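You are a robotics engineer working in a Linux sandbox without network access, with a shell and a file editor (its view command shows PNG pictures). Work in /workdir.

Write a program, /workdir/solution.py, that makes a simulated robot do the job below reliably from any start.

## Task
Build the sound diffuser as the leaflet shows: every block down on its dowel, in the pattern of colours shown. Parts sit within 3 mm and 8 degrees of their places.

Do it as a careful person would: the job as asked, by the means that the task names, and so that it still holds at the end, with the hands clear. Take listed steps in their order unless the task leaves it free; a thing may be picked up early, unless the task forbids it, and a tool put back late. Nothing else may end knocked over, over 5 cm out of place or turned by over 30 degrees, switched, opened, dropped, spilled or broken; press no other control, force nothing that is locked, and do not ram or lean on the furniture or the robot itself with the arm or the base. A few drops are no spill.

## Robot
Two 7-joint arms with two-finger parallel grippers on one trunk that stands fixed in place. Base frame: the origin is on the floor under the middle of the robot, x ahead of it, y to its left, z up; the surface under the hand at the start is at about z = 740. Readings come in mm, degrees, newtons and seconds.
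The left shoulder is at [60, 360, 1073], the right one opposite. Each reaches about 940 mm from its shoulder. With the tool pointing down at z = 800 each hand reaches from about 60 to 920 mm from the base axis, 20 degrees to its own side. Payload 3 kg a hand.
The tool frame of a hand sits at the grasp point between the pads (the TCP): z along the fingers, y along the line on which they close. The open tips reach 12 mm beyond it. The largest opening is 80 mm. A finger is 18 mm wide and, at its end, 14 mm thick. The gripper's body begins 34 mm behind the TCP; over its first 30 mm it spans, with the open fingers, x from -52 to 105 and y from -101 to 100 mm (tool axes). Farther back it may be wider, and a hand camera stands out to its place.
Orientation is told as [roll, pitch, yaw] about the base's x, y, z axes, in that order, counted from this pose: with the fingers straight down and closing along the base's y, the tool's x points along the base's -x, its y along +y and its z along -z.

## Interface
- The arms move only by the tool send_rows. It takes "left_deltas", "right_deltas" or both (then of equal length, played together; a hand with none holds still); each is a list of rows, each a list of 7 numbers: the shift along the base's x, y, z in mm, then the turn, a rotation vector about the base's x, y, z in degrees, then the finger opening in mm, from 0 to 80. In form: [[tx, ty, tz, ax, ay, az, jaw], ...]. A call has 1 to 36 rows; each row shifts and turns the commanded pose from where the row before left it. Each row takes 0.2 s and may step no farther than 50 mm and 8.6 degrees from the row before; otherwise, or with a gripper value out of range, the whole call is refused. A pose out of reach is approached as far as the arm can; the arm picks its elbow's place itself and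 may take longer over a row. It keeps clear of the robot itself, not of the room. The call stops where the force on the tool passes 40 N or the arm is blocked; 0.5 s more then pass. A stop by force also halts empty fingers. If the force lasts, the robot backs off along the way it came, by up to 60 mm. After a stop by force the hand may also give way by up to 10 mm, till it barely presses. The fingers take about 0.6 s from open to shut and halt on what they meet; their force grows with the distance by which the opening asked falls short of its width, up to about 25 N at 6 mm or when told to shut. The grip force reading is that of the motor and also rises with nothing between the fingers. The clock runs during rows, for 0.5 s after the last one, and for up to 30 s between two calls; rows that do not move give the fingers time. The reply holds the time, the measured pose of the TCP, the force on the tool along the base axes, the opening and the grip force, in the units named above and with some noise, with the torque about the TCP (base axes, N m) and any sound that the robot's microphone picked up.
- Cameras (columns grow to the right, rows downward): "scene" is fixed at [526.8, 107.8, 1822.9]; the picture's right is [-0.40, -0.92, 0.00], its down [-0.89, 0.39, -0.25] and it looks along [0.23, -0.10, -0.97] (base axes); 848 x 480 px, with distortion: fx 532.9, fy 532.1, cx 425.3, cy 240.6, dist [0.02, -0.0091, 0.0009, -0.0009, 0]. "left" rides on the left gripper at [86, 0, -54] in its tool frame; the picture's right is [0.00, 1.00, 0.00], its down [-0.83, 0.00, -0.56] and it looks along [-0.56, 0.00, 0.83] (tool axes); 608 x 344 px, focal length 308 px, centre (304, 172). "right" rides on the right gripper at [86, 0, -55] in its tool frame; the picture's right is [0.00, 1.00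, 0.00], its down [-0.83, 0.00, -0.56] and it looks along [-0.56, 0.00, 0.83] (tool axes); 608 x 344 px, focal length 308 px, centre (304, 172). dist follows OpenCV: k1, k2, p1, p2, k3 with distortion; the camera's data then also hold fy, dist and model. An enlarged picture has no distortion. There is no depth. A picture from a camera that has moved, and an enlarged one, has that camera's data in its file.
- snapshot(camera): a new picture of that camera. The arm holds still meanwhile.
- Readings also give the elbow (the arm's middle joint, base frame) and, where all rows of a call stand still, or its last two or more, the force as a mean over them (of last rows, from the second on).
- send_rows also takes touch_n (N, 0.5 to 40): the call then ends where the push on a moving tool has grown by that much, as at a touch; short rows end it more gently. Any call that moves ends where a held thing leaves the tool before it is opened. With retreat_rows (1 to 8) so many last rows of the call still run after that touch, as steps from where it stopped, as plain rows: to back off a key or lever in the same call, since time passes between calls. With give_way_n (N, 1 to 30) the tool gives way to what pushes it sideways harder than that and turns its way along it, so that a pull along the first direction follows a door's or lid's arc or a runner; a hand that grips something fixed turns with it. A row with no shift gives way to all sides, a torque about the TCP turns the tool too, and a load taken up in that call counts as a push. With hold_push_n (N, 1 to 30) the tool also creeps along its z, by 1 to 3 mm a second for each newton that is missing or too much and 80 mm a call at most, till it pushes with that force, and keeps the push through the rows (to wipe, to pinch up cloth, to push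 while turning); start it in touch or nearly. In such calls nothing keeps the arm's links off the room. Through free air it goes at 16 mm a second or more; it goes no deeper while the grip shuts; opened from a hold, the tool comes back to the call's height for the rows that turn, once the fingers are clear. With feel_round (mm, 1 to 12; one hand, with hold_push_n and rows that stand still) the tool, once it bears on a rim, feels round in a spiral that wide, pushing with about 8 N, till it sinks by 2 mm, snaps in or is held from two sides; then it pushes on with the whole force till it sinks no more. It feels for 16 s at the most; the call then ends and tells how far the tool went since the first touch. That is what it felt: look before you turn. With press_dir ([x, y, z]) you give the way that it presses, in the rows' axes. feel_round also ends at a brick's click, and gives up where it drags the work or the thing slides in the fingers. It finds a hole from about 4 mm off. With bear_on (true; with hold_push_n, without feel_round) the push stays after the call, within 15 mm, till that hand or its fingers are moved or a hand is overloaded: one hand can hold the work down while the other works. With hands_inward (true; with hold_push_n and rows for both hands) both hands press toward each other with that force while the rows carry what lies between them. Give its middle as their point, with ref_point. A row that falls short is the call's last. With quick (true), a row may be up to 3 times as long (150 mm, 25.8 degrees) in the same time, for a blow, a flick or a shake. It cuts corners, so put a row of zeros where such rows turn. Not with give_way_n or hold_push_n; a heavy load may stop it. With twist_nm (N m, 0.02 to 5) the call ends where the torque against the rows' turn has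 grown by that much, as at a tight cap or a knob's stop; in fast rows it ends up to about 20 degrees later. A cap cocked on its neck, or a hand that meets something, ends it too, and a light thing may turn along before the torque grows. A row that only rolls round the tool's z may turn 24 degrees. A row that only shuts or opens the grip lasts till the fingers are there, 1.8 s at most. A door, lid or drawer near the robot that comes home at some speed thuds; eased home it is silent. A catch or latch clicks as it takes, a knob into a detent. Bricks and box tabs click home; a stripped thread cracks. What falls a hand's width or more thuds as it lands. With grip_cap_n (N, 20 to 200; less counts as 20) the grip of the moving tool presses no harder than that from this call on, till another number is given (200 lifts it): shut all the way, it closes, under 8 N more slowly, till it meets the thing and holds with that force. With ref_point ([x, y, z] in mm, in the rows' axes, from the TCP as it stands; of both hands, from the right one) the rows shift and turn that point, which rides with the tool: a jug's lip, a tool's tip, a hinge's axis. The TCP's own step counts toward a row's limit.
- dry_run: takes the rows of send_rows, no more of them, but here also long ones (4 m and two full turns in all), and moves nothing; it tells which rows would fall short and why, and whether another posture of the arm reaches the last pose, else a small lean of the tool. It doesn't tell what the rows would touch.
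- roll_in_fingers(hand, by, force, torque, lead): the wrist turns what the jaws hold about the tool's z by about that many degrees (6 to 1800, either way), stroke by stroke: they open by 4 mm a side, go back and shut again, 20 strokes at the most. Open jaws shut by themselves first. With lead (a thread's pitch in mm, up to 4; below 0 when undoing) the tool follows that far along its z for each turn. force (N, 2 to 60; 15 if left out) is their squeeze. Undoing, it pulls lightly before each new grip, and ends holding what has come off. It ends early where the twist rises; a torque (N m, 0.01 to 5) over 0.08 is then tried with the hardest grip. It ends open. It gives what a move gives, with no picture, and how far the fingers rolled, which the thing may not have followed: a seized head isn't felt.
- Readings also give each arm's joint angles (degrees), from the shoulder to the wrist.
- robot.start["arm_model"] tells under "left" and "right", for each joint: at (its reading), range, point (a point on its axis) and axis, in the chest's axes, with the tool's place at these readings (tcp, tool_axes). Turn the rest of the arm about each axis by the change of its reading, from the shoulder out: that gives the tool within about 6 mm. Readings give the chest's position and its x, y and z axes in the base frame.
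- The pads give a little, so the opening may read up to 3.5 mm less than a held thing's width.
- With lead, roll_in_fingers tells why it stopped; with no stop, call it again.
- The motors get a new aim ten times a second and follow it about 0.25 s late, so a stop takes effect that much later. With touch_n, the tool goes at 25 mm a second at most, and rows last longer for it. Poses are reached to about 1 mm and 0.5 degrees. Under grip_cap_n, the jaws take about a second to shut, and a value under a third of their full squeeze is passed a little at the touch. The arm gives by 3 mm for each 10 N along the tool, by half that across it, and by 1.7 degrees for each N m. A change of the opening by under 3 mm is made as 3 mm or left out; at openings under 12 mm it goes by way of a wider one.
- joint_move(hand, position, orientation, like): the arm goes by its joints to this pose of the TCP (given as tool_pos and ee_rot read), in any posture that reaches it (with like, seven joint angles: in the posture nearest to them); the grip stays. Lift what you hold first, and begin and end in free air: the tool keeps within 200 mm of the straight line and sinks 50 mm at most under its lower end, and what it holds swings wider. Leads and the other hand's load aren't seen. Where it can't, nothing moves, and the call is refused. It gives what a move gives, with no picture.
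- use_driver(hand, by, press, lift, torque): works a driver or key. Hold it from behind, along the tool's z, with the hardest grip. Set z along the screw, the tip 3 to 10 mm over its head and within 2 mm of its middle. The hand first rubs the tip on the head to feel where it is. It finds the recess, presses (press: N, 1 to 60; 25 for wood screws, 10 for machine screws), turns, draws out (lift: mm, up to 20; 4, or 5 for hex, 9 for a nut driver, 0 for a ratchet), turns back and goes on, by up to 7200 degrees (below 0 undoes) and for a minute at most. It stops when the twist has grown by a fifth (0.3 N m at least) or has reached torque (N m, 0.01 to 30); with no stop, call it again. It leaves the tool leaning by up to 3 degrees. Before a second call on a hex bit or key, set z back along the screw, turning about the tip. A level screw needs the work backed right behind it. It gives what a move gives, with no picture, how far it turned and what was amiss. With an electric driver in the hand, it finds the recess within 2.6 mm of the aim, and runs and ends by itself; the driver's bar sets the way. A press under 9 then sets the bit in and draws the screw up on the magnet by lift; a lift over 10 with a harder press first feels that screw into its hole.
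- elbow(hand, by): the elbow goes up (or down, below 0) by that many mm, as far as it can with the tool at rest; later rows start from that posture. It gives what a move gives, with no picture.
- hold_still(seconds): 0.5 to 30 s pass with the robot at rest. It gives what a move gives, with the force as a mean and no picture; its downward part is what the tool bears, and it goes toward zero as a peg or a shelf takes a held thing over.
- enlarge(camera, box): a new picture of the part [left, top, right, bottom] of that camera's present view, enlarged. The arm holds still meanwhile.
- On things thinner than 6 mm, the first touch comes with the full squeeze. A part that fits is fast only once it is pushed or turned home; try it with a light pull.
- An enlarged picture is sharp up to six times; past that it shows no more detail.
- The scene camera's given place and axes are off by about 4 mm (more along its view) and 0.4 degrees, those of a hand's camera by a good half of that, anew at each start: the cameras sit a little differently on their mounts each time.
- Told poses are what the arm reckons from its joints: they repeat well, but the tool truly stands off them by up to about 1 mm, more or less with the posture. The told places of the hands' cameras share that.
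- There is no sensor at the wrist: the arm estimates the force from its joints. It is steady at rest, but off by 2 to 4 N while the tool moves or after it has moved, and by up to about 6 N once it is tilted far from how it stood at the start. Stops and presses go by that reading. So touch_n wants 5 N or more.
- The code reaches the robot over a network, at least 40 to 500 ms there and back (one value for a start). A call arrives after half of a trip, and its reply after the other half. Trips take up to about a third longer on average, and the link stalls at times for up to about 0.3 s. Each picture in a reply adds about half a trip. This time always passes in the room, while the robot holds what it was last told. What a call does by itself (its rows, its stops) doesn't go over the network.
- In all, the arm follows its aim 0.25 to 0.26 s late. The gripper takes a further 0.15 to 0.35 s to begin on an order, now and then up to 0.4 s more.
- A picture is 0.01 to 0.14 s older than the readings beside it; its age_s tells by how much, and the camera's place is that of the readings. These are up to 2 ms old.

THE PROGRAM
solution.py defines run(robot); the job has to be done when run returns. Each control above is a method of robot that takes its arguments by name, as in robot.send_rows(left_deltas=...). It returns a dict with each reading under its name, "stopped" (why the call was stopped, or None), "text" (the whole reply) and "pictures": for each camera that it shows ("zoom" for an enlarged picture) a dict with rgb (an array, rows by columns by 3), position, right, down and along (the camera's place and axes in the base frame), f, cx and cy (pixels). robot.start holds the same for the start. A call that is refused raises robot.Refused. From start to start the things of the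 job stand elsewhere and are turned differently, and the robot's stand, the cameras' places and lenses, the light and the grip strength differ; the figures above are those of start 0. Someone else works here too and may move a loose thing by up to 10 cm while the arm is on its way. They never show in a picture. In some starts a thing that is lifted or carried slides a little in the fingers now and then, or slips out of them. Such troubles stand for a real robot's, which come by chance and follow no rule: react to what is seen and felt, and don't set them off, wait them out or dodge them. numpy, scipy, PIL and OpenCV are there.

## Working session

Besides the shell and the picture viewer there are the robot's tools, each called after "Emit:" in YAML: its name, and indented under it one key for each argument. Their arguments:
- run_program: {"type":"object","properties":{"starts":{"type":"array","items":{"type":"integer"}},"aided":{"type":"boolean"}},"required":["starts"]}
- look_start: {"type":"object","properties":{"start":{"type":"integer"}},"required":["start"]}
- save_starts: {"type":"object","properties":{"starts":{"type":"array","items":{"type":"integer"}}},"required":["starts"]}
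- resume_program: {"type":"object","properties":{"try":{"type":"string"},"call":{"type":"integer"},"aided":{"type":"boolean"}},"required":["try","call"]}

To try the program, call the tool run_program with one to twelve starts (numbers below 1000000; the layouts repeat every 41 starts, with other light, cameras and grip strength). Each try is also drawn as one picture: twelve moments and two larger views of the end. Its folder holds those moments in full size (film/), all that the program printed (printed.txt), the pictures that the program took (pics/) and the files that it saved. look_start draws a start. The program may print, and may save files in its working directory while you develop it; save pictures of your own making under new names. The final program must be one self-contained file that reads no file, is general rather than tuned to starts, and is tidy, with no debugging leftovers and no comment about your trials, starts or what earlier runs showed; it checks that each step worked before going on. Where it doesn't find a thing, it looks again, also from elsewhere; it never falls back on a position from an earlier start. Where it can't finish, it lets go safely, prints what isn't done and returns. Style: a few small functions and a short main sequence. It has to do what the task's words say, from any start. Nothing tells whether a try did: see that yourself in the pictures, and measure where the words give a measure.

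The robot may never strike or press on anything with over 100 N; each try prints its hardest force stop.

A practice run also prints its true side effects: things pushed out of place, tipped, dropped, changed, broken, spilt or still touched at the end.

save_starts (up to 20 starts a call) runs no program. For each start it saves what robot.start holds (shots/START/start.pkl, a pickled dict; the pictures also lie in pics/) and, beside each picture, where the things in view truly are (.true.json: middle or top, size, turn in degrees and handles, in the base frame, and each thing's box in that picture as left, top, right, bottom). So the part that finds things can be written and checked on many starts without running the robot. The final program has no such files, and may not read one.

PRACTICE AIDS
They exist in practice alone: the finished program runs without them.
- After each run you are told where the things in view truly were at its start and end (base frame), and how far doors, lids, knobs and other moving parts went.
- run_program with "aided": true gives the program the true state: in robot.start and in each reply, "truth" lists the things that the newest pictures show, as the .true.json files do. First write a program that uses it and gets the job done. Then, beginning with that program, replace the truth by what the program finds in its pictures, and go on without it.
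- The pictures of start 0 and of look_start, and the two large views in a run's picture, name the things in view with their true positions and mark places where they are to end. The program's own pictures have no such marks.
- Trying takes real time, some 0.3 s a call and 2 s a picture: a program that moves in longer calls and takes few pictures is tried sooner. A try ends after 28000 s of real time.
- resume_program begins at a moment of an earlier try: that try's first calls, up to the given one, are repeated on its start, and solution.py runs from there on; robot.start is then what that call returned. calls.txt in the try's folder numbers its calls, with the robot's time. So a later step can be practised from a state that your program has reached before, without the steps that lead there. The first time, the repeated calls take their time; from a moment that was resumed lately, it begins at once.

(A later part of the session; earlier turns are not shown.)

View /workdir/view/m1.png

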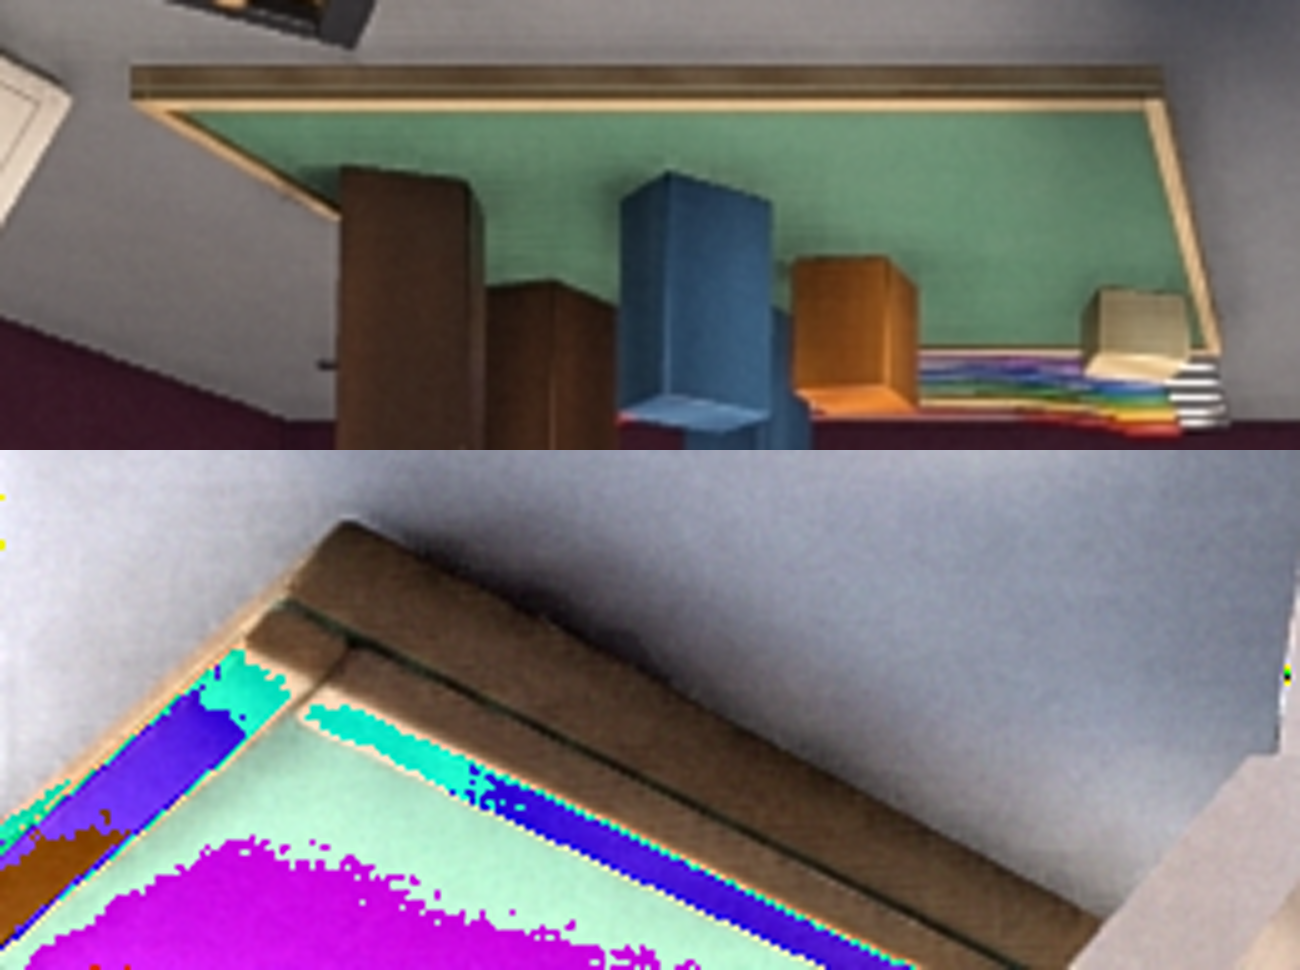

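```bash
cd /workdir && ls && ls dev && cat dev/lib.py dev/data.py dev/vis.py
```

```text
dev
pics
runs
shots
solution.py
start0
view
__pycache__
colstats.py
data.py
det.py
geo.py
geo2.py
lib.py
mont.py
reach.py
stats.py
t_det.py
t_plan.py
vis.py
import numpy as np, pickle, cv2
from scipy.spatial.transform import Rotation as Rot
DOWN=np.diag([-1.,1.,-1.])
def rz(a): return Rot.from_euler('z',a,degrees=True).as_matrix()
def ry(a): return Rot.from_euler('y',a,degrees=True).as_matrix()
def rx(a): return Rot.from_euler('x',a,degrees=True).as_matrix()
class B:
    def __init__(s,robot):
        s.r=robot; s.last=robot.start; s.jaw={'left':80,'right':80}; s.log=[]
    def pose(s,h):
        return np.array(s.last[h+'_tool_pos']), Rot.from_euler('xyz',s.last[h+'_ee_rot'],degrees=True).as_matrix()@DOWN
    def rows(s,h,rows,**k):
        r=s.r.send_rows(**{h+'_deltas':[list(map(float,x)) for x in rows]},**k); s.last=r; return r
    def go(s,h,p=None,R=None,jaw=None,step=35,astep=7,still=0,**k):
        p0,R0=s.pose(h)
        p=p0 if p is None else np.array(p,float); R=R0 if R is None else R
        if jaw is not None: s.jaw[h]=jaw
        rv=Rot.from_matrix(R@R0.T).as_rotvec(degrees=True)
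        n=int(max(1,np.ceil(np.linalg.norm(p-p0)/step),np.ceil(np.linalg.norm(rv)/astep)))
        rows=[[*(p-p0)/n,*rv/n,s.jaw[h]]]*n+[[0]*6+[s.jaw[h]]]*still
        while rows:
            r=s.rows(h,rows[:36],**k); rows=rows[36:]
            if r['stopped']: break
        s.show(h,p); return r
    def show(s,h,p=None):
        r=s.last
        print(h,'t',r['time'],'aim',None if p is None else np.round(p,1),'at',r[h+'_tool_pos'],r[h+'_ee_rot'],'F',r[h+'_wrist_force'],'T',r[h+'_wrist_torque'],'open',r[h+'_opening'],r[h+'_gripper_force'],'stop',r['stopped'],[l for l in r['text'].split('\n') if not l.startswith(('left_','right_','chest','time','left joints','right joints'))])
    def snap(s,c):
        r=s.r.snapshot(camera=c); s.truth=r.get('truth'); return r['pictures'][c]
    def zoom(s,c,box):
        r=s.r.enlarge(camera=c,box=box); return r['pictures']['zoom']
import json,glob,cv2,numpy as np,os
def load(png):
    c=json.load(open(png[:-4]+'.json'))
    for k in ('position','right','down','along'): c[k]=np.array(c[k])
    c['rgb']=cv2.imread(png)[:,:,::-1].copy(); c['file']=png
    return c
def pics(run): return [load(p) for p in sorted(glob.glob(run+'/pics/*.png')) if not os.path.basename(p).startswith('000') and os.path.exists(p[:-4]+'.json')]
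def truth(start):
    s=start%41; T={}
    for c in ('scene','left','right'):
        for t in json.load(open(f'/workdir/shots/{s}/pics/000_{c}.true.json'))['things']: T[(t['name'],tuple(t['centre']))]=t
    return list(T.values())
def proj(c,P):
    d=(np.asarray(P,float)-c['position'])@np.array([c['right'],c['down'],c['along']]).T
    return c['f']*d[...,:2]/d[...,2:]+[c['cx']-.5,c['cy']-.5]
def ortho(c,z,x0=200,x1=1200,y0=-750,y1=750,s=2):
    X,Y=np.meshgrid(np.arange(x1,x0,-s),np.arange(y1,y0,-s),indexing='ij')
    uv=proj(c,np.stack([X,Y,np.full_like(X,z)],-1)).astype(np.float32)
    return cv2.remap(c['rgb'],uv[...,0],uv[...,1],cv2.INTER_LINEAR),uv
STARTS=[41,42,44,46,50,52,54,58,67,71,74,77]
import itertools
from dataclasses import dataclass, replace
import cv2, numpy as np
from scipy.spatial.transform import Rotation
TABLE=740.
def pose(pos=(0,0,0), turn=(0,0,0)):
    m=np.eye(4); m[:3,:3]=Rotation.from_rotvec(turn,degrees=True).as_matrix(); m[:3,3]=pos; return m
def apply(m,p): return np.asarray(p,float)@m[:3,:3].T+m[:3,3]
def unit(v): return v/np.linalg.norm(v,axis=-1,keepdims=True)
@dataclass(eq=False)
class Box:
    kind:str
    at:np.ndarray
    half:np.ndarray
    radius:float=0.
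    def moved(self,m): return replace(self,at=m@self.at)
def span(kind,low,high,radius=0.):
    low,high=np.array(low,float),np.array(high,float)
    return Box(kind,pose((low+high)/2),abs(high-low)/2,radius)
def project(view,points):
    d=(points-view['position'])@np.array([view['right'],view['down'],view['along']]).T
    return view['f']*d[...,:2]/np.maximum(d[...,2:],1.)+(view['cx']-.5,view['cy']-.5)
def depths(eye,points,boxes):
    at=np.array([b.at for b in boxes]); half=np.array([b.half for b in boxes])
    o=np.einsum('mji,mj->mi',at[:,:3,:3],eye-at[:,:3,3])
    d=np.einsum('mji,nj->nmi',at[:,:3,:3],unit(points-eye))+1e-9
    a,b=(-half-o)/d,(half-o)/d
    near,far=np.minimum(a,b).max(2),np.maximum(a,b).min(2)
    return np.where((near<far)&(near>0),near,np.inf)
def outline(box,view):
    eye=apply(np.linalg.inv(box.at),view['position']); core=box.half-box.radius
    step=5*np.linalg.norm(eye)/view['f']
    pts,nrm=[np.zeros((0,3))],[np.zeros((0,3))]
    for k,(s,t) in itertools.product(range(3),itertools.product((-1,1),repeat=2)):
        i,j=(k+1)%3,(k+2)%3
        if (s*eye[i]>core[i])==(t*eye[j]>core[j]): continue
        n=np.zeros(3); n[i],n[j]=eye[j]-t*core[j],s*core[i]-eye[i]
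        n=unit(n)*np.sign(s*n[i]+t*n[j])
        p=np.zeros((int(2*core[k]/step),3)); p[:,i],p[:,j]=s*core[i],t*core[j]
        p[:,k]=(np.arange(len(p))-(len(p)-1)/2)*step
        pts.append(p+n*box.radius); nrm.append(np.tile(n,(len(p),1)))
    return apply(box.at,np.vstack(pts)),np.vstack(nrm)@box.at[:3,:3].T
def visible_edges(view,parts,others):
    edges=[outline(b,view) for b in parts]
    owner=np.concatenate([np.full(len(p),k) for k,(p,_) in enumerate(edges)])
    p,n=(np.vstack(e) for e in zip(*edges))
    uv=project(view,p); h,w=view['rgb'].shape[:2]
    keep=(uv>4).all(1)&(uv<(w-5,h-5)).all(1)
    p,n,owner=p[keep],n[keep],owner[keep]
    boxes=parts+others; kinds=np.array([b.kind for b in boxes])
    dist=np.linalg.norm(p-view['position'],axis=1); off=n*(2.5*dist/view['f'])[:,None]
    inner,outer=(depths(view['position'],p+s*off,boxes) for s in (-1,1))
    outer[np.arange(len(p)),owner]=np.inf
    keep=(inner.argmin(1)==owner)&(outer.min(1)>dist-4)&((kinds[outer.argmin(1)]!=kinds[owner])|np.isinf(outer.min(1)))
    return p[keep],n[keep],owner[keep]
def profiles(view,p,n,reach):
    if 'log' not in view:
        g=np.log(cv2.GaussianBlur(view['rgb'].astype(np.float32),(0,0),.7)+25); m=g.mean(2,keepdims=True)
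        view['log']=m+2*(g-m)
    uv=project(view,p); ray=unit(p-view['position'])
    along=unit(project(view,p+.1*np.cross(n,ray))-uv); across=along[:,::-1]*(1,-1)
    across*=np.sign(((project(view,p+.1*n)-uv)*across).sum(1))[:,None]
    s=np.arange(-reach-1,reach+1.1,.5)
    prof=0
    for t in (-2,0,2):
        q=((uv+t*along)[:,None]+s[:,None]*across[:,None]).astype(np.float32)
        prof=prof+cv2.remap(view['log'],q[...,0],q[...,1],cv2.INTER_LINEAR,borderMode=cv2.BORDER_REPLICATE)/3
    return uv,across,np.linalg.norm(prof[:,4:]-prof[:,:-4],axis=2)
def peaks(g):
    k=np.clip(g.argmax(1),1,g.shape[1]-2); i=np.arange(len(g))
    a,b,c=g[i,k-1],g[i,k],g[i,k+1]
    ok=(b>=a)&(b>=c)
    return (k-(g.shape[1]-1)/2+np.clip((a-c)/(2*(a-2*b+c)-1e-9),-.5,.5))/2, b*ok
def frame_parts(a=134,b=72.5,t=10,H=24,F=14,p=41,top=31,rd=4,rr=.3,Z=0):
    P=[span('rim',(-a,s*(b-t),Z),(a,s*b,H),rr) for s in (-1,1)]+[span('rim',(s*(a-t),-b,Z),(s*a,b,H),rr) for s in (-1,1)]
    P+=[span('floor',(-a+t,-b+t,8),(a-t,b-t,F))]
    P+=[Box('dowel',pose(((i-2.5)*p,(j-1)*p,(F+top-2)/2)),np.array([rd,rd,(top-F+2)/2]),rd-1e-3) for i in range(6) for j in range(3)]
    return P
def fingers(w,m=0):
    return [span('hand',(-10-m,s*(w/2-m),z0-m),(10+m,s*(w/2+t+m),z1+m)) for s in (-1,1) for z0,z1,t in ((-5,12,14),(-15,-5,20),(-34,-15,26))]
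def tool_of(view):
    C=np.eye(4); C[:3,:3]=np.array([view['right'],view['down'],view['along']]).T; C[:3,3]=view['position']
    K=np.eye(4); K[:3,:3]=np.array([[0,1,0],[-.8272,0,-.5619],[-.5619,0,.8272]]).T; K[:3,3]=(85.7,0,-54.3)
    return C@np.linalg.inv(K)
def draw(view,p,col=(0,255,0),k=2,im=None,gain=1.3):
    if im is None: im=cv2.resize(np.clip(view['rgb'][:,:,::-1]*gain,0,255).astype(np.uint8),None,fx=k,fy=k,interpolation=cv2.INTER_CUBIC)
    for u in project(view,p): cv2.circle(im,tuple(np.round((u+.5)*k*8-4).astype(int).tolist()),8,col,-1,cv2.LINE_AA,3)
    return im

def fit(views,parts,others,base,sigma,reach=10):
    """Rigid motion of parts that lays their outlines on the pictures' edges."""
    sigma=np.array(sigma,float); x=np.zeros(6); rng=np.random.default_rng(0)
    motion=lambda x: base@pose(x[:3],x[3:])@np.linalg.inv(base)
    for r in (reach,4,2,2):
        m=motion(x); J,G=[],[]
        for v in views:
            p,n,o=visible_edges(v,[b.moved(m) for b in parts],others+v.get('hand',[]))
            if len(p)==0: continue
            uv,across,g=profiles(v,p,n,r); p0=apply(np.linalg.inv(m),p)
            J.append(np.stack([((project(v,apply(motion(x+.01*e),p0))-uv)*across).sum(1)*100 for e in np.eye(6)],1)*sigma); G.append(g)
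        if not J: return np.eye(4),0,x,0
        J,G=np.vstack(J),np.vstack(G)
        if r==reach:
            soft=cv2.GaussianBlur(G/(G+.15),(0,0),2,sigmaY=.01); step=np.zeros(6)
            for spread in (1,.4,.15):
                tries=step+rng.normal(size=(1500,6))*spread; tries[0]=step
                k=np.clip(np.rint(2*(J@tries.T+r)).astype(int),0,4*r)
                step=tries[(np.take_along_axis(soft,k,1).mean(0)-.004*(tries**2).sum(1)).argmax()]
            x=x+step*sigma; continue
        d,strength=peaks(G); step=np.zeros(6)
        for scale in (r/2,r/3,.5,.5):
            w=strength**2/(strength**2+.1**2)/(1+((d-J@step)/scale)**2)**2*4
            step=np.linalg.solve(J.T@(J*w[:,None])+np.eye(6),J.T@(w*d)-x/np.maximum(sigma,1e-9))
        x=x+step*sigma
    good=(strength>.05)&(abs(d-J@step)<1)
    cov=np.sqrt(np.diag(np.linalg.inv(J.T@(J*w[:,None])+np.eye(6))))*sigma
    return motion(x),good.mean(),x,cov
```

```bash
cd /workdir && cat dev/det.py dev/t_det.py dev/t_plan.py dev/reach.py dev/geo.py solution.py
```

```text
from vis import *
HEIGHT={'cream':30.,'orange':55.,'blue':80.,'brown':105.}
# log(R/G), log(G/B), log(brightness), all against the table's grey; then their spreads
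PALETTE={
 'table':((0,-.02,-.1),(.05,.07,.45)),
 'rim':((.02,-.03,-1.1),(.08,.1,.35)),
 'paper':((.04,.06,.55),(.05,.05,.2)),
 'felt':((-.27,.17,-.1),(.08,.08,.4)),
 'wall':((.75,-.45,-1.),(.15,.15,.4)),
 'brass':((.28,1.1,.3),(.09,.35,.45)),
 'cream':((.16,.27,.35),(.07,.08,.38)),
 'orange':((.56,.76,.25),(.09,.22,.45)),
 'blue':((-.32,-.28,-.25),(.13,.08,.45)),
 'brown':((.38,.27,-.7),(.1,.12,.4))}
NAMES=list(PALETTE)
def table_grey(view):
    rgb=cv2.GaussianBlur(view['rgb'][:250].astype(np.float32),(0,0),1).reshape(-1,3)+3
    rg,gb=-np.diff(np.log(rgb)).T
    return np.median(rgb[(abs(rg)<.25)&(abs(gb)<.25)&(rg-gb>-.2)&(rgb.max(1)>45)],0)
def classify(rgb,grey):
    log=np.log((cv2.GaussianBlur(rgb.astype(np.float32),(0,0),1)+3)/grey)
    f=np.dstack([-np.diff(log),log.max(2)])
    cost=[(((f-m)/s)**2).sum(2)+2*np.log(s).sum() for m,s in PALETTE.values()]
    return np.argmin(cost,0).astype(np.uint8)
def corners(box): return apply(box.at,np.array(list(itertools.product((-1,1),repeat=3)))*box.half)
def prepare(view,grey,w=80):
    view['hand']=[b.moved(tool_of(view)) for b in fingers(w,3)]
    lab=classify(view['rgb'],grey)
    for b in view['hand']: cv2.fillConvexPoly(lab,cv2.convexHull(project(view,corners(b)).astype(np.int32)),255)
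    view['labels']=lab
    return view
CELL=2.
GRID=np.stack(np.meshgrid(np.arange(280,1060,CELL),np.arange(-680,680,CELL),indexing='ij'),-1)
def overhead(views,z,kinds,ignore=()):
    points=np.dstack([GRID,np.full(GRID.shape[:2],z)]); hits=seen=1e-6*0
    want=np.isin(np.arange(256),[NAMES.index(k) for k in kinds]); skip=np.isin(np.arange(256),[255]+[NAMES.index(k) for k in ignore])
    for v in views:
        uv=project(v,points).astype(np.float32)
        lab=cv2.remap(v['labels'],uv,None,cv2.INTER_NEAREST,borderValue=255)
        w=unit(points-v['position'])[...,2]**8*~skip[lab]
        hits=hits+w*want[lab]; seen=seen+w
    return (hits/(seen+.01)).astype(np.float32)
def patch(half,yaw,size):
    g=(np.indices((size,size)).transpose(1,2,0)-size//2)*CELL
    return (abs(g@pose(turn=(0,0,yaw))[:2,:2])-half).max(2)
def best_match(layers,yaws):
    scores=np.array([sum(cv2.filter2D(m,-1,(k/abs(k).sum()).astype(np.float32)) for m,k in layers(y)) for y in yaws])
    return scores.max(0),np.asarray(yaws)[scores.argmax(0)]
def find_blocks(views,kind,size):
    h=size[2]; taller=[k for k in HEIGHT if HEIGHT[k]>HEIGHT[kind]]
    solid=np.minimum(overhead(views,744+h,[kind],taller),overhead(views,752,HEIGHT))
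    def layers(y):
        d=patch(np.array(size[:2])/2,y,int(max(size[:2])*.75)+11|1)
        return [(solid,(d<-2)*1.),(solid,-1.*((d>2)&(d<8)))]
    score,yaw=best_match(layers,range(0,90 if size[0]==size[1] else 180,6))
    out=[]
    while score.max()>.4:
        i=np.unravel_index(score.argmax(),score.shape)
        out.append((score[i],Box(kind,pose((*GRID[i],744+h/2),(0,0,yaw[i])),np.array(size)/2,1.)))
        score[np.linalg.norm(GRID-GRID[i],axis=2)<36]=0
    return out
import sys,time; sys.path.insert(0,'dev')
from det import *
from data import *
np.set_printoptions(precision=1,suppress=True,linewidth=200)
pal=np.array([(128,128,128),(0,0,0),(255,255,255),(0,150,0),(120,0,120),(0,255,255),(150,220,240),(0,120,255),(255,100,0),(20,50,110)]+[(0,0,255)]*246,np.uint8)
ims=[]
for s in STARTS:
    P=pics(f'runs/008_start{s}')[:6]; T=truth(s); t0=time.time()
    for i,c in enumerate(P): prepare(c,table_grey(P[i//3*3]))
    if s in (41,54,74): ims.append(np.hstack([pal[P[i]['labels']] for i in (1,4,5)]))
    line=f'{s}: '
    E=[]
    for k,h in HEIGHT.items():
        D=find_blocks(P,k,(40,40,h)); line+=k+' '+' '.join('%.2f'%a for a,b in D)+' | '
        for t in T:
            if t['name'].startswith(k):
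                b=min(D,key=lambda d:np.linalg.norm(d[1].at[:2,3]-t['centre'][:2]))[1]
                E.append([*(b.at[:2,3]-t['centre'][:2]),(np.degrees(np.arctan2(b.at[1,0],b.at[0,0]))-t['yaw']+45)%90-45])
    print(line,abs(np.array(E)).max(0),'%.1fs'%(time.time()-t0))
cv2.imwrite('view/m1.png',np.vstack(ims))
import sys; sys.path.insert(0,'dev')
from det import *
from data import *
def hand_boxes(w): return fingers(w)+[span('hand',(-22,-102,-115),(22,102,-33)),span('hand',(-55,-17,-88),(-28,17,-43)),span('hand',(28,-16,-95),(110,16,-46))]
def gap(A,B):
    a=np.array([b.at for b in A])[:,None];b=np.array([b.at for b in B])[None]
    ha=np.array([b.half for b in A])[:,None];hb=np.array([b.half for b in B])[None]
    Ra,Rb=a[...,:3,:3],b[...,:3,:3]; C=abs(Ra.swapaxes(-1,-2)@Rb); d=b[...,:3,3]-a[...,:3,3]
    s1=abs(np.einsum('...ji,...j->...i',Ra,d))-ha-np.einsum('...ij,...j->...i',C,hb)
    s2=abs(np.einsum('...ji,...j->...i',Rb,d))-hb-np.einsum('...ji,...j->...i',C,ha)
    return np.maximum(s1.max(-1),s2.max(-1)).min()
DOWN=pose(turn=(0,180,0))
for s in range(40):
    B=[Box(t['name'].split()[0],pose(t['centre'],(0,0,t['yaw'])),np.array(t['size'])/2) for t in truth(s) if 'block' in t['name']]
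    out=[]
    for k in HEIGHT:
        while any(b.kind==k for b in B) and len(B)>1:
            c=[(max(gap([h.moved(b.at@pose((0,0,b.half[2]-7),(0,0,90*q))@DOWN) for h in hand_boxes(50)],[o for o in B if o is not b]) for q in range(4)),b) for b in B if b.kind==k]
            g,b=max(c,key=lambda x:x[0]); B.remove(b); out.append((round(g),k))
    print(s,sorted(out)[:2],end='; ')
c=load('runs/005_start0/pics/017_right.png')
cv2.imwrite('view/m1.png',np.vstack([cv2.resize(c['rgb'][20:110,40:300,::-1],None,fx=5,fy=5,interpolation=cv2.INTER_CUBIC),cv2.resize(load('runs/005_start0/pics/040_right.png')['rgb'][240:344,0:260,::-1]*2,None,fx=5,fy=5,interpolation=cv2.INTER_CUBIC)]))
import json,pickle,numpy as np
for s in range(40):
    T={}
    for c in ('scene','left','right'):
        for t in json.load(open(f'shots/{s}/pics/000_{c}.true.json'))['things']:
            T[(t['name'],tuple(t['centre']))]=t
    f=[t for t in T.values() if 'frame' in t['name']][0]
    a=np.radians(f['yaw']);u=np.array([np.cos(a),np.sin(a)]);v=np.array([-u[1],u[0]])
    c=np.array(f['centre'][:2])-12*v
    cells=np.array([c+u*42*(i-2.5)+v*42*(j-1) for i in range(6) for j in range(3)])
    dl=np.linalg.norm(cells-[60,360],axis=1);dr=np.linalg.norm(cells-[60,-360],axis=1)
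    B=np.array([t['centre'][:2] for t in T.values() if 'block' in t['name']])
    db=np.minimum(np.linalg.norm(B-[60,360],axis=1),np.linalg.norm(B-[60,-360],axis=1))
    print(s,'cells best-arm max %.0f  n>795: %d | L max %.0f R max %.0f | blocks max %.0f n>795 %d'%(np.minimum(dl,dr).max(),(np.minimum(dl,dr)>795).sum(),dl.max(),dr.max(),db.max(),(db>795).sum()))
import sys,time; sys.path.insert(0,'dev')
from vis import *
from data import *
from scipy.optimize import least_squares
np.set_printoptions(precision=2,suppress=True,linewidth=200)
T0=pose((794.2,-54.7,740),(0,0,50))
V=[(load('runs/005_start0/pics/031_right.png'),30,T0),(load('runs/005_start0/pics/033_right.png'),30,T0),(load('runs/005_start0/pics/037_right.png'),0,T0),(load('runs/005_start0/pics/040_right.png'),0,T0),(load('runs/004_start0/pics/006_left.png'),80,T0),(load('runs/004_start0/pics/007_zoom.png'),80,T0),(load('runs/004_start0/pics/003_zoom.png'),None,T0)]
for s in STARTS:
    f=[t for t in truth(s) if 'frame' in t['name']][0]
    T=pose((*f['centre'][:2],740),(0,0,f['yaw']))@pose((0,-11.5,0))
    P=pics(f'runs/008_start{s}')
    V+=[(P[2],80,T),(P[5],80,T)]
for v,w,T in V: v['hand']=[] if w is None else [b.moved(tool_of(v)) for b in fingers(w,3)]
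names=['b','t','H','Z','p','rd']; g=np.array([72.25,10,22,2,41.2,4]);Z=[]
for it in range(5):
    A=[];r=[]
    for v,w,T in V:
        kw=dict(zip(names,g));kw['F']=15; t0=time.time()
        parts=[b.moved(T) for b in frame_parts(**kw)]
        m,q,x,cov=fit([v],parts,[],T,[3,3,3,.3,.3,.7],12)
        if it==4: Z.append(x)
        M=m@T; loc=frame_parts(**kw); parts=[b.moved(M) for b in loc]
        p,n,o=visible_edges(v,parts,v['hand']); uv,ac,G=profiles(v,p,n,3); d,st=peaks(G)
        pl=apply(np.linalg.inv(M),p); C=np.array([b.at[:3,3] for b in loc]);H=np.array([b.half for b in loc]); fr=(pl-C[o])/H[o]
        Jg=[]
        for k in names:
            l2=frame_parts(**{**kw,k:kw[k]+.01}); C2=np.array([b.at[:3,3] for b in l2]);H2=np.array([b.half for b in l2])
            Jg.append(((project(v,apply(M,C2[o]+fr*H2[o]))-uv)*ac).sum(1)*100)
        Jp=[((project(v,apply(M@pose(.01*e[:3],.01*e[3:]),pl))-uv)*ac).sum(1)*100 for e in np.eye(6)]
        Jg=np.array(Jg+[np.ones(len(d))*(o<4)-(o==4)]).T;Jp=np.array(Jp).T; wt=np.sqrt(st**2/(st**2+.01))/(1+(d/.8)**2)
        Jp=np.vstack([Jp*wt[:,None],np.diag(.5/np.array([3,3,3,.3,.3,.7]))]);Jg=np.vstack([Jg*wt[:,None],np.zeros((6,7))]);dd=np.r_[d*wt,-x*.5/np.array([3,3,3,.3,.3,.7])]
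        Q=np.linalg.qr(Jp)[0]; A.append(Jg-Q@(Q.T@Jg)); r.append(dd-Q@(Q.T@dd))
    s=np.linalg.lstsq(np.vstack(A),np.concatenate(r),rcond=None)[0]; g=g+s[:6]; print(dict(zip(names,g.round(2).tolist())),'bias px',s[6])
print(np.mean(Z[7:],0),np.std(Z[7:],0));print(np.array(Z[:7]))import sys; sys.path.insert(0,'/workdir/dev')
from lib import *
B.show=lambda s,h,p=None: (print(h,p,s.last['stopped']) if s.last['stopped'] or np.linalg.norm(s.pose(h)[0]-p)>3 else None)
def run(robot):
    b=B(robot); out=[]
    for h,s in (('left',1),('right',-1)):
        b.go(h,[520,s*330,1110],ry(30)@DOWN,step=48,astep=8)
    for h,s in (('left',1),('right',-1)):
        out.append(b.snap(h))
        b.go(h,[740,s*330,1080],ry(15)@DOWN,step=48,astep=8); out.append(b.snap(h))
        b.go(h,[620,s*100,1100],ry(20)@DOWN,step=48,astep=8); out.append(b.snap(h))
        if h=='right':
            b.go(h,[640,-30,1080],ry(-20)@DOWN,step=48,astep=8); out.append(b.snap(h))
        b.go(h,[420,s*420,1100],DOWN,step=48,astep=8)
```

View /workdir/start0/pics/000_scene.png

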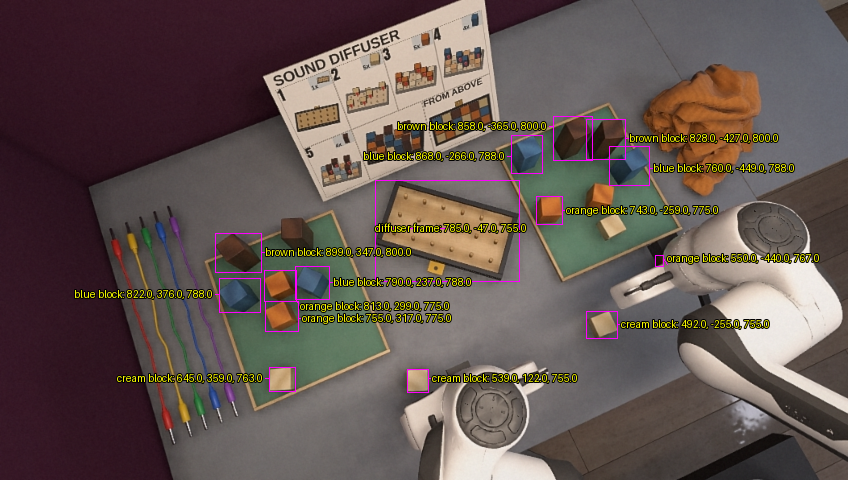

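```bash
cd /workdir && ls runs/008_start41/pics | head -30 && python3 dev/mont.py view/m1.png 2 1.3 runs/008_start41/pics/*_right.png runs/008_start74/pics/*_left.png 2>&1 | tail -3; cat dev/mont.py; python3 dev/reach.py | cut -c1-100
```

```text
000_left.json
000_left.png
000_right.json
000_right.png
000_scene.json
000_scene.png
003_left.json
003_left.png
006_left.json
006_left.png
008_left.json
008_left.png
011_right.json
011_right.png
013_right.json
013_right.png
015_right.json
015_right.png
018_right.json
018_right.png
import cv2,sys,numpy as np
def mont(files,cols,out,scale=1):
    ims=[cv2.imread(f) for f in files]
    ims=[cv2.resize(i,None,fx=scale,fy=scale,interpolation=cv2.INTER_AREA if scale<1 else cv2.INTER_CUBIC) for i in ims]
    h=max(i.shape[0] for i in ims);w=max(i.shape[1] for i in ims)
    rows=(len(ims)+cols-1)//cols
    M=np.zeros((rows*h,cols*w,3),np.uint8)
    for k,i in enumerate(ims):
        M[k//cols*h:k//cols*h+i.shape[0],k%cols*w:k%cols*w+i.shape[1]]=i
    cv2.imwrite(out,M)
if __name__=='__main__':
    mont(sys.argv[4:],int(sys.argv[2]),sys.argv[1],float(sys.argv[3]))
0 cells best-arm max 908  n>795: 10 | L max 909 R max 908 | blocks max 839 n>795 3
1 cells best-arm max 799  n>795: 1 | L max 809 R max 827 | blocks max 721 n>795 0
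2 cells best-arm max 823  n>795: 4 | L max 877 R max 871 | blocks max 781 n>795 0
3 cells best-arm max 844  n>795: 11 | L max 844 R max 958 | blocks max 840 n>795 3
4 cells best-arm max 722  n>795: 0 | L max 767 R max 805 | blocks max 735 n>795 0
5 cells best-arm max 791  n>795: 0 | L max 826 R max 796 | blocks max 751 n>795 0
6 cells best-arm max 784  n>795: 0 | L max 790 R max 804 | blocks max 725 n>795 0
7 cells best-arm max 847  n>795: 4 | L max 865 R max 868 | blocks max 814 n>795 4
8 cells best-arm max 758  n>795: 0 | L max 799 R max 841 | blocks max 707 n>795 0
9 cells best-arm max 856  n>795: 7 | L max 897 R max 887 | blocks max 823 n>795 4
10 cells best-arm max 896  n>795: 9 | L max 896 R max 897 | blocks max 839 n>795 3
11 cells best-arm max 784  n>795: 0 | L max 902 R max 784 | blocks max 791 n>795 0
12 cells best-arm max 780  n>795: 0 | L max 799 R max 891 | blocks max 841 n>795 3
13 cells best-arm max 757  n>795: 0 | L max 757 R max 854 | blocks max 760 n>795 0
14 cells best-arm max 790  n>795: 0 | L max 821 R max 793 | blocks max 719 n>795 0
15 cells best-arm max 773  n>795: 0 | L max 863 R max 773 | blocks max 730 n>795 0
16 cells best-arm max 769  n>795: 0 | L max 769 R max 902 | blocks max 775 n>795 0
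17 cells best-arm max 764  n>795: 0 | L max 786 R max 776 | blocks max 707 n>795 0
18 cells best-arm max 767  n>795: 0 | L max 795 R max 839 | blocks max 729 n>795 0
19 cells best-arm max 861  n>795: 6 | L max 861 R max 924 | blocks max 845 n>795 4
20 cells best-arm max 791  n>795: 0 | L max 791 R max 870 | blocks max 791 n>795 0
21 cells best-arm max 797  n>795: 1 | L max 797 R max 871 | blocks max 726 n>795 0
22 cells best-arm max 832  n>795: 3 | L max 832 R max 900 | blocks max 800 n>795 1
23 cells best-arm max 799  n>795: 1 | L max 826 R max 859 | blocks max 788 n>795 0
24 cells best-arm max 835  n>795: 5 | L max 835 R max 937 | blocks max 813 n>795 3
25 cells best-arm max 771  n>795: 0 | L max 840 R max 818 | blocks max 784 n>795 0
26 cells best-arm max 885  n>795: 8 | L max 904 R max 907 | blocks max 840 n>795 6
27 cells best-arm max 740  n>795: 0 | L max 770 R max 810 | blocks max 710 n>795 0
28 cells best-arm max 843  n>795: 3 | L max 843 R max 913 | blocks max 831 n>795 5
29 cells best-arm max 787  n>795: 0 | L max 792 R max 819 | blocks max 745 n>795 0
30 cells best-arm max 868  n>795: 10 | L max 887 R max 958 | blocks max 794 n>795 0
31 cells best-arm max 772  n>795: 0 | L max 820 R max 843 | blocks max 758 n>795 0
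32 cells best-arm max 724  n>795: 0 | L max 787 R max 788 | blocks max 718 n>795 0
33 cells best-arm max 774  n>795: 0 | L max 865 R max 774 | blocks max 790 n>795 0
34 cells best-arm max 843  n>795: 4 | L max 870 R max 853 | blocks max 791 n>795 0
35 cells best-arm max 765  n>795: 0 | L max 851 R max 776 | blocks max 712 n>795 0
36 cells best-arm max 847  n>795: 5 | L max 847 R max 972 | blocks max 814 n>795 2
37 cells best-arm max 811  n>795: 2 | L max 903 R max 830 | blocks max 811 n>795 3
38 cells best-arm max 782  n>795: 0 | L max 872 R max 782 | blocks max 754 n>795 0
39 cells best-arm max 794  n>795: 0 | L max 806 R max 844 | blocks max 723 n>795 0
```

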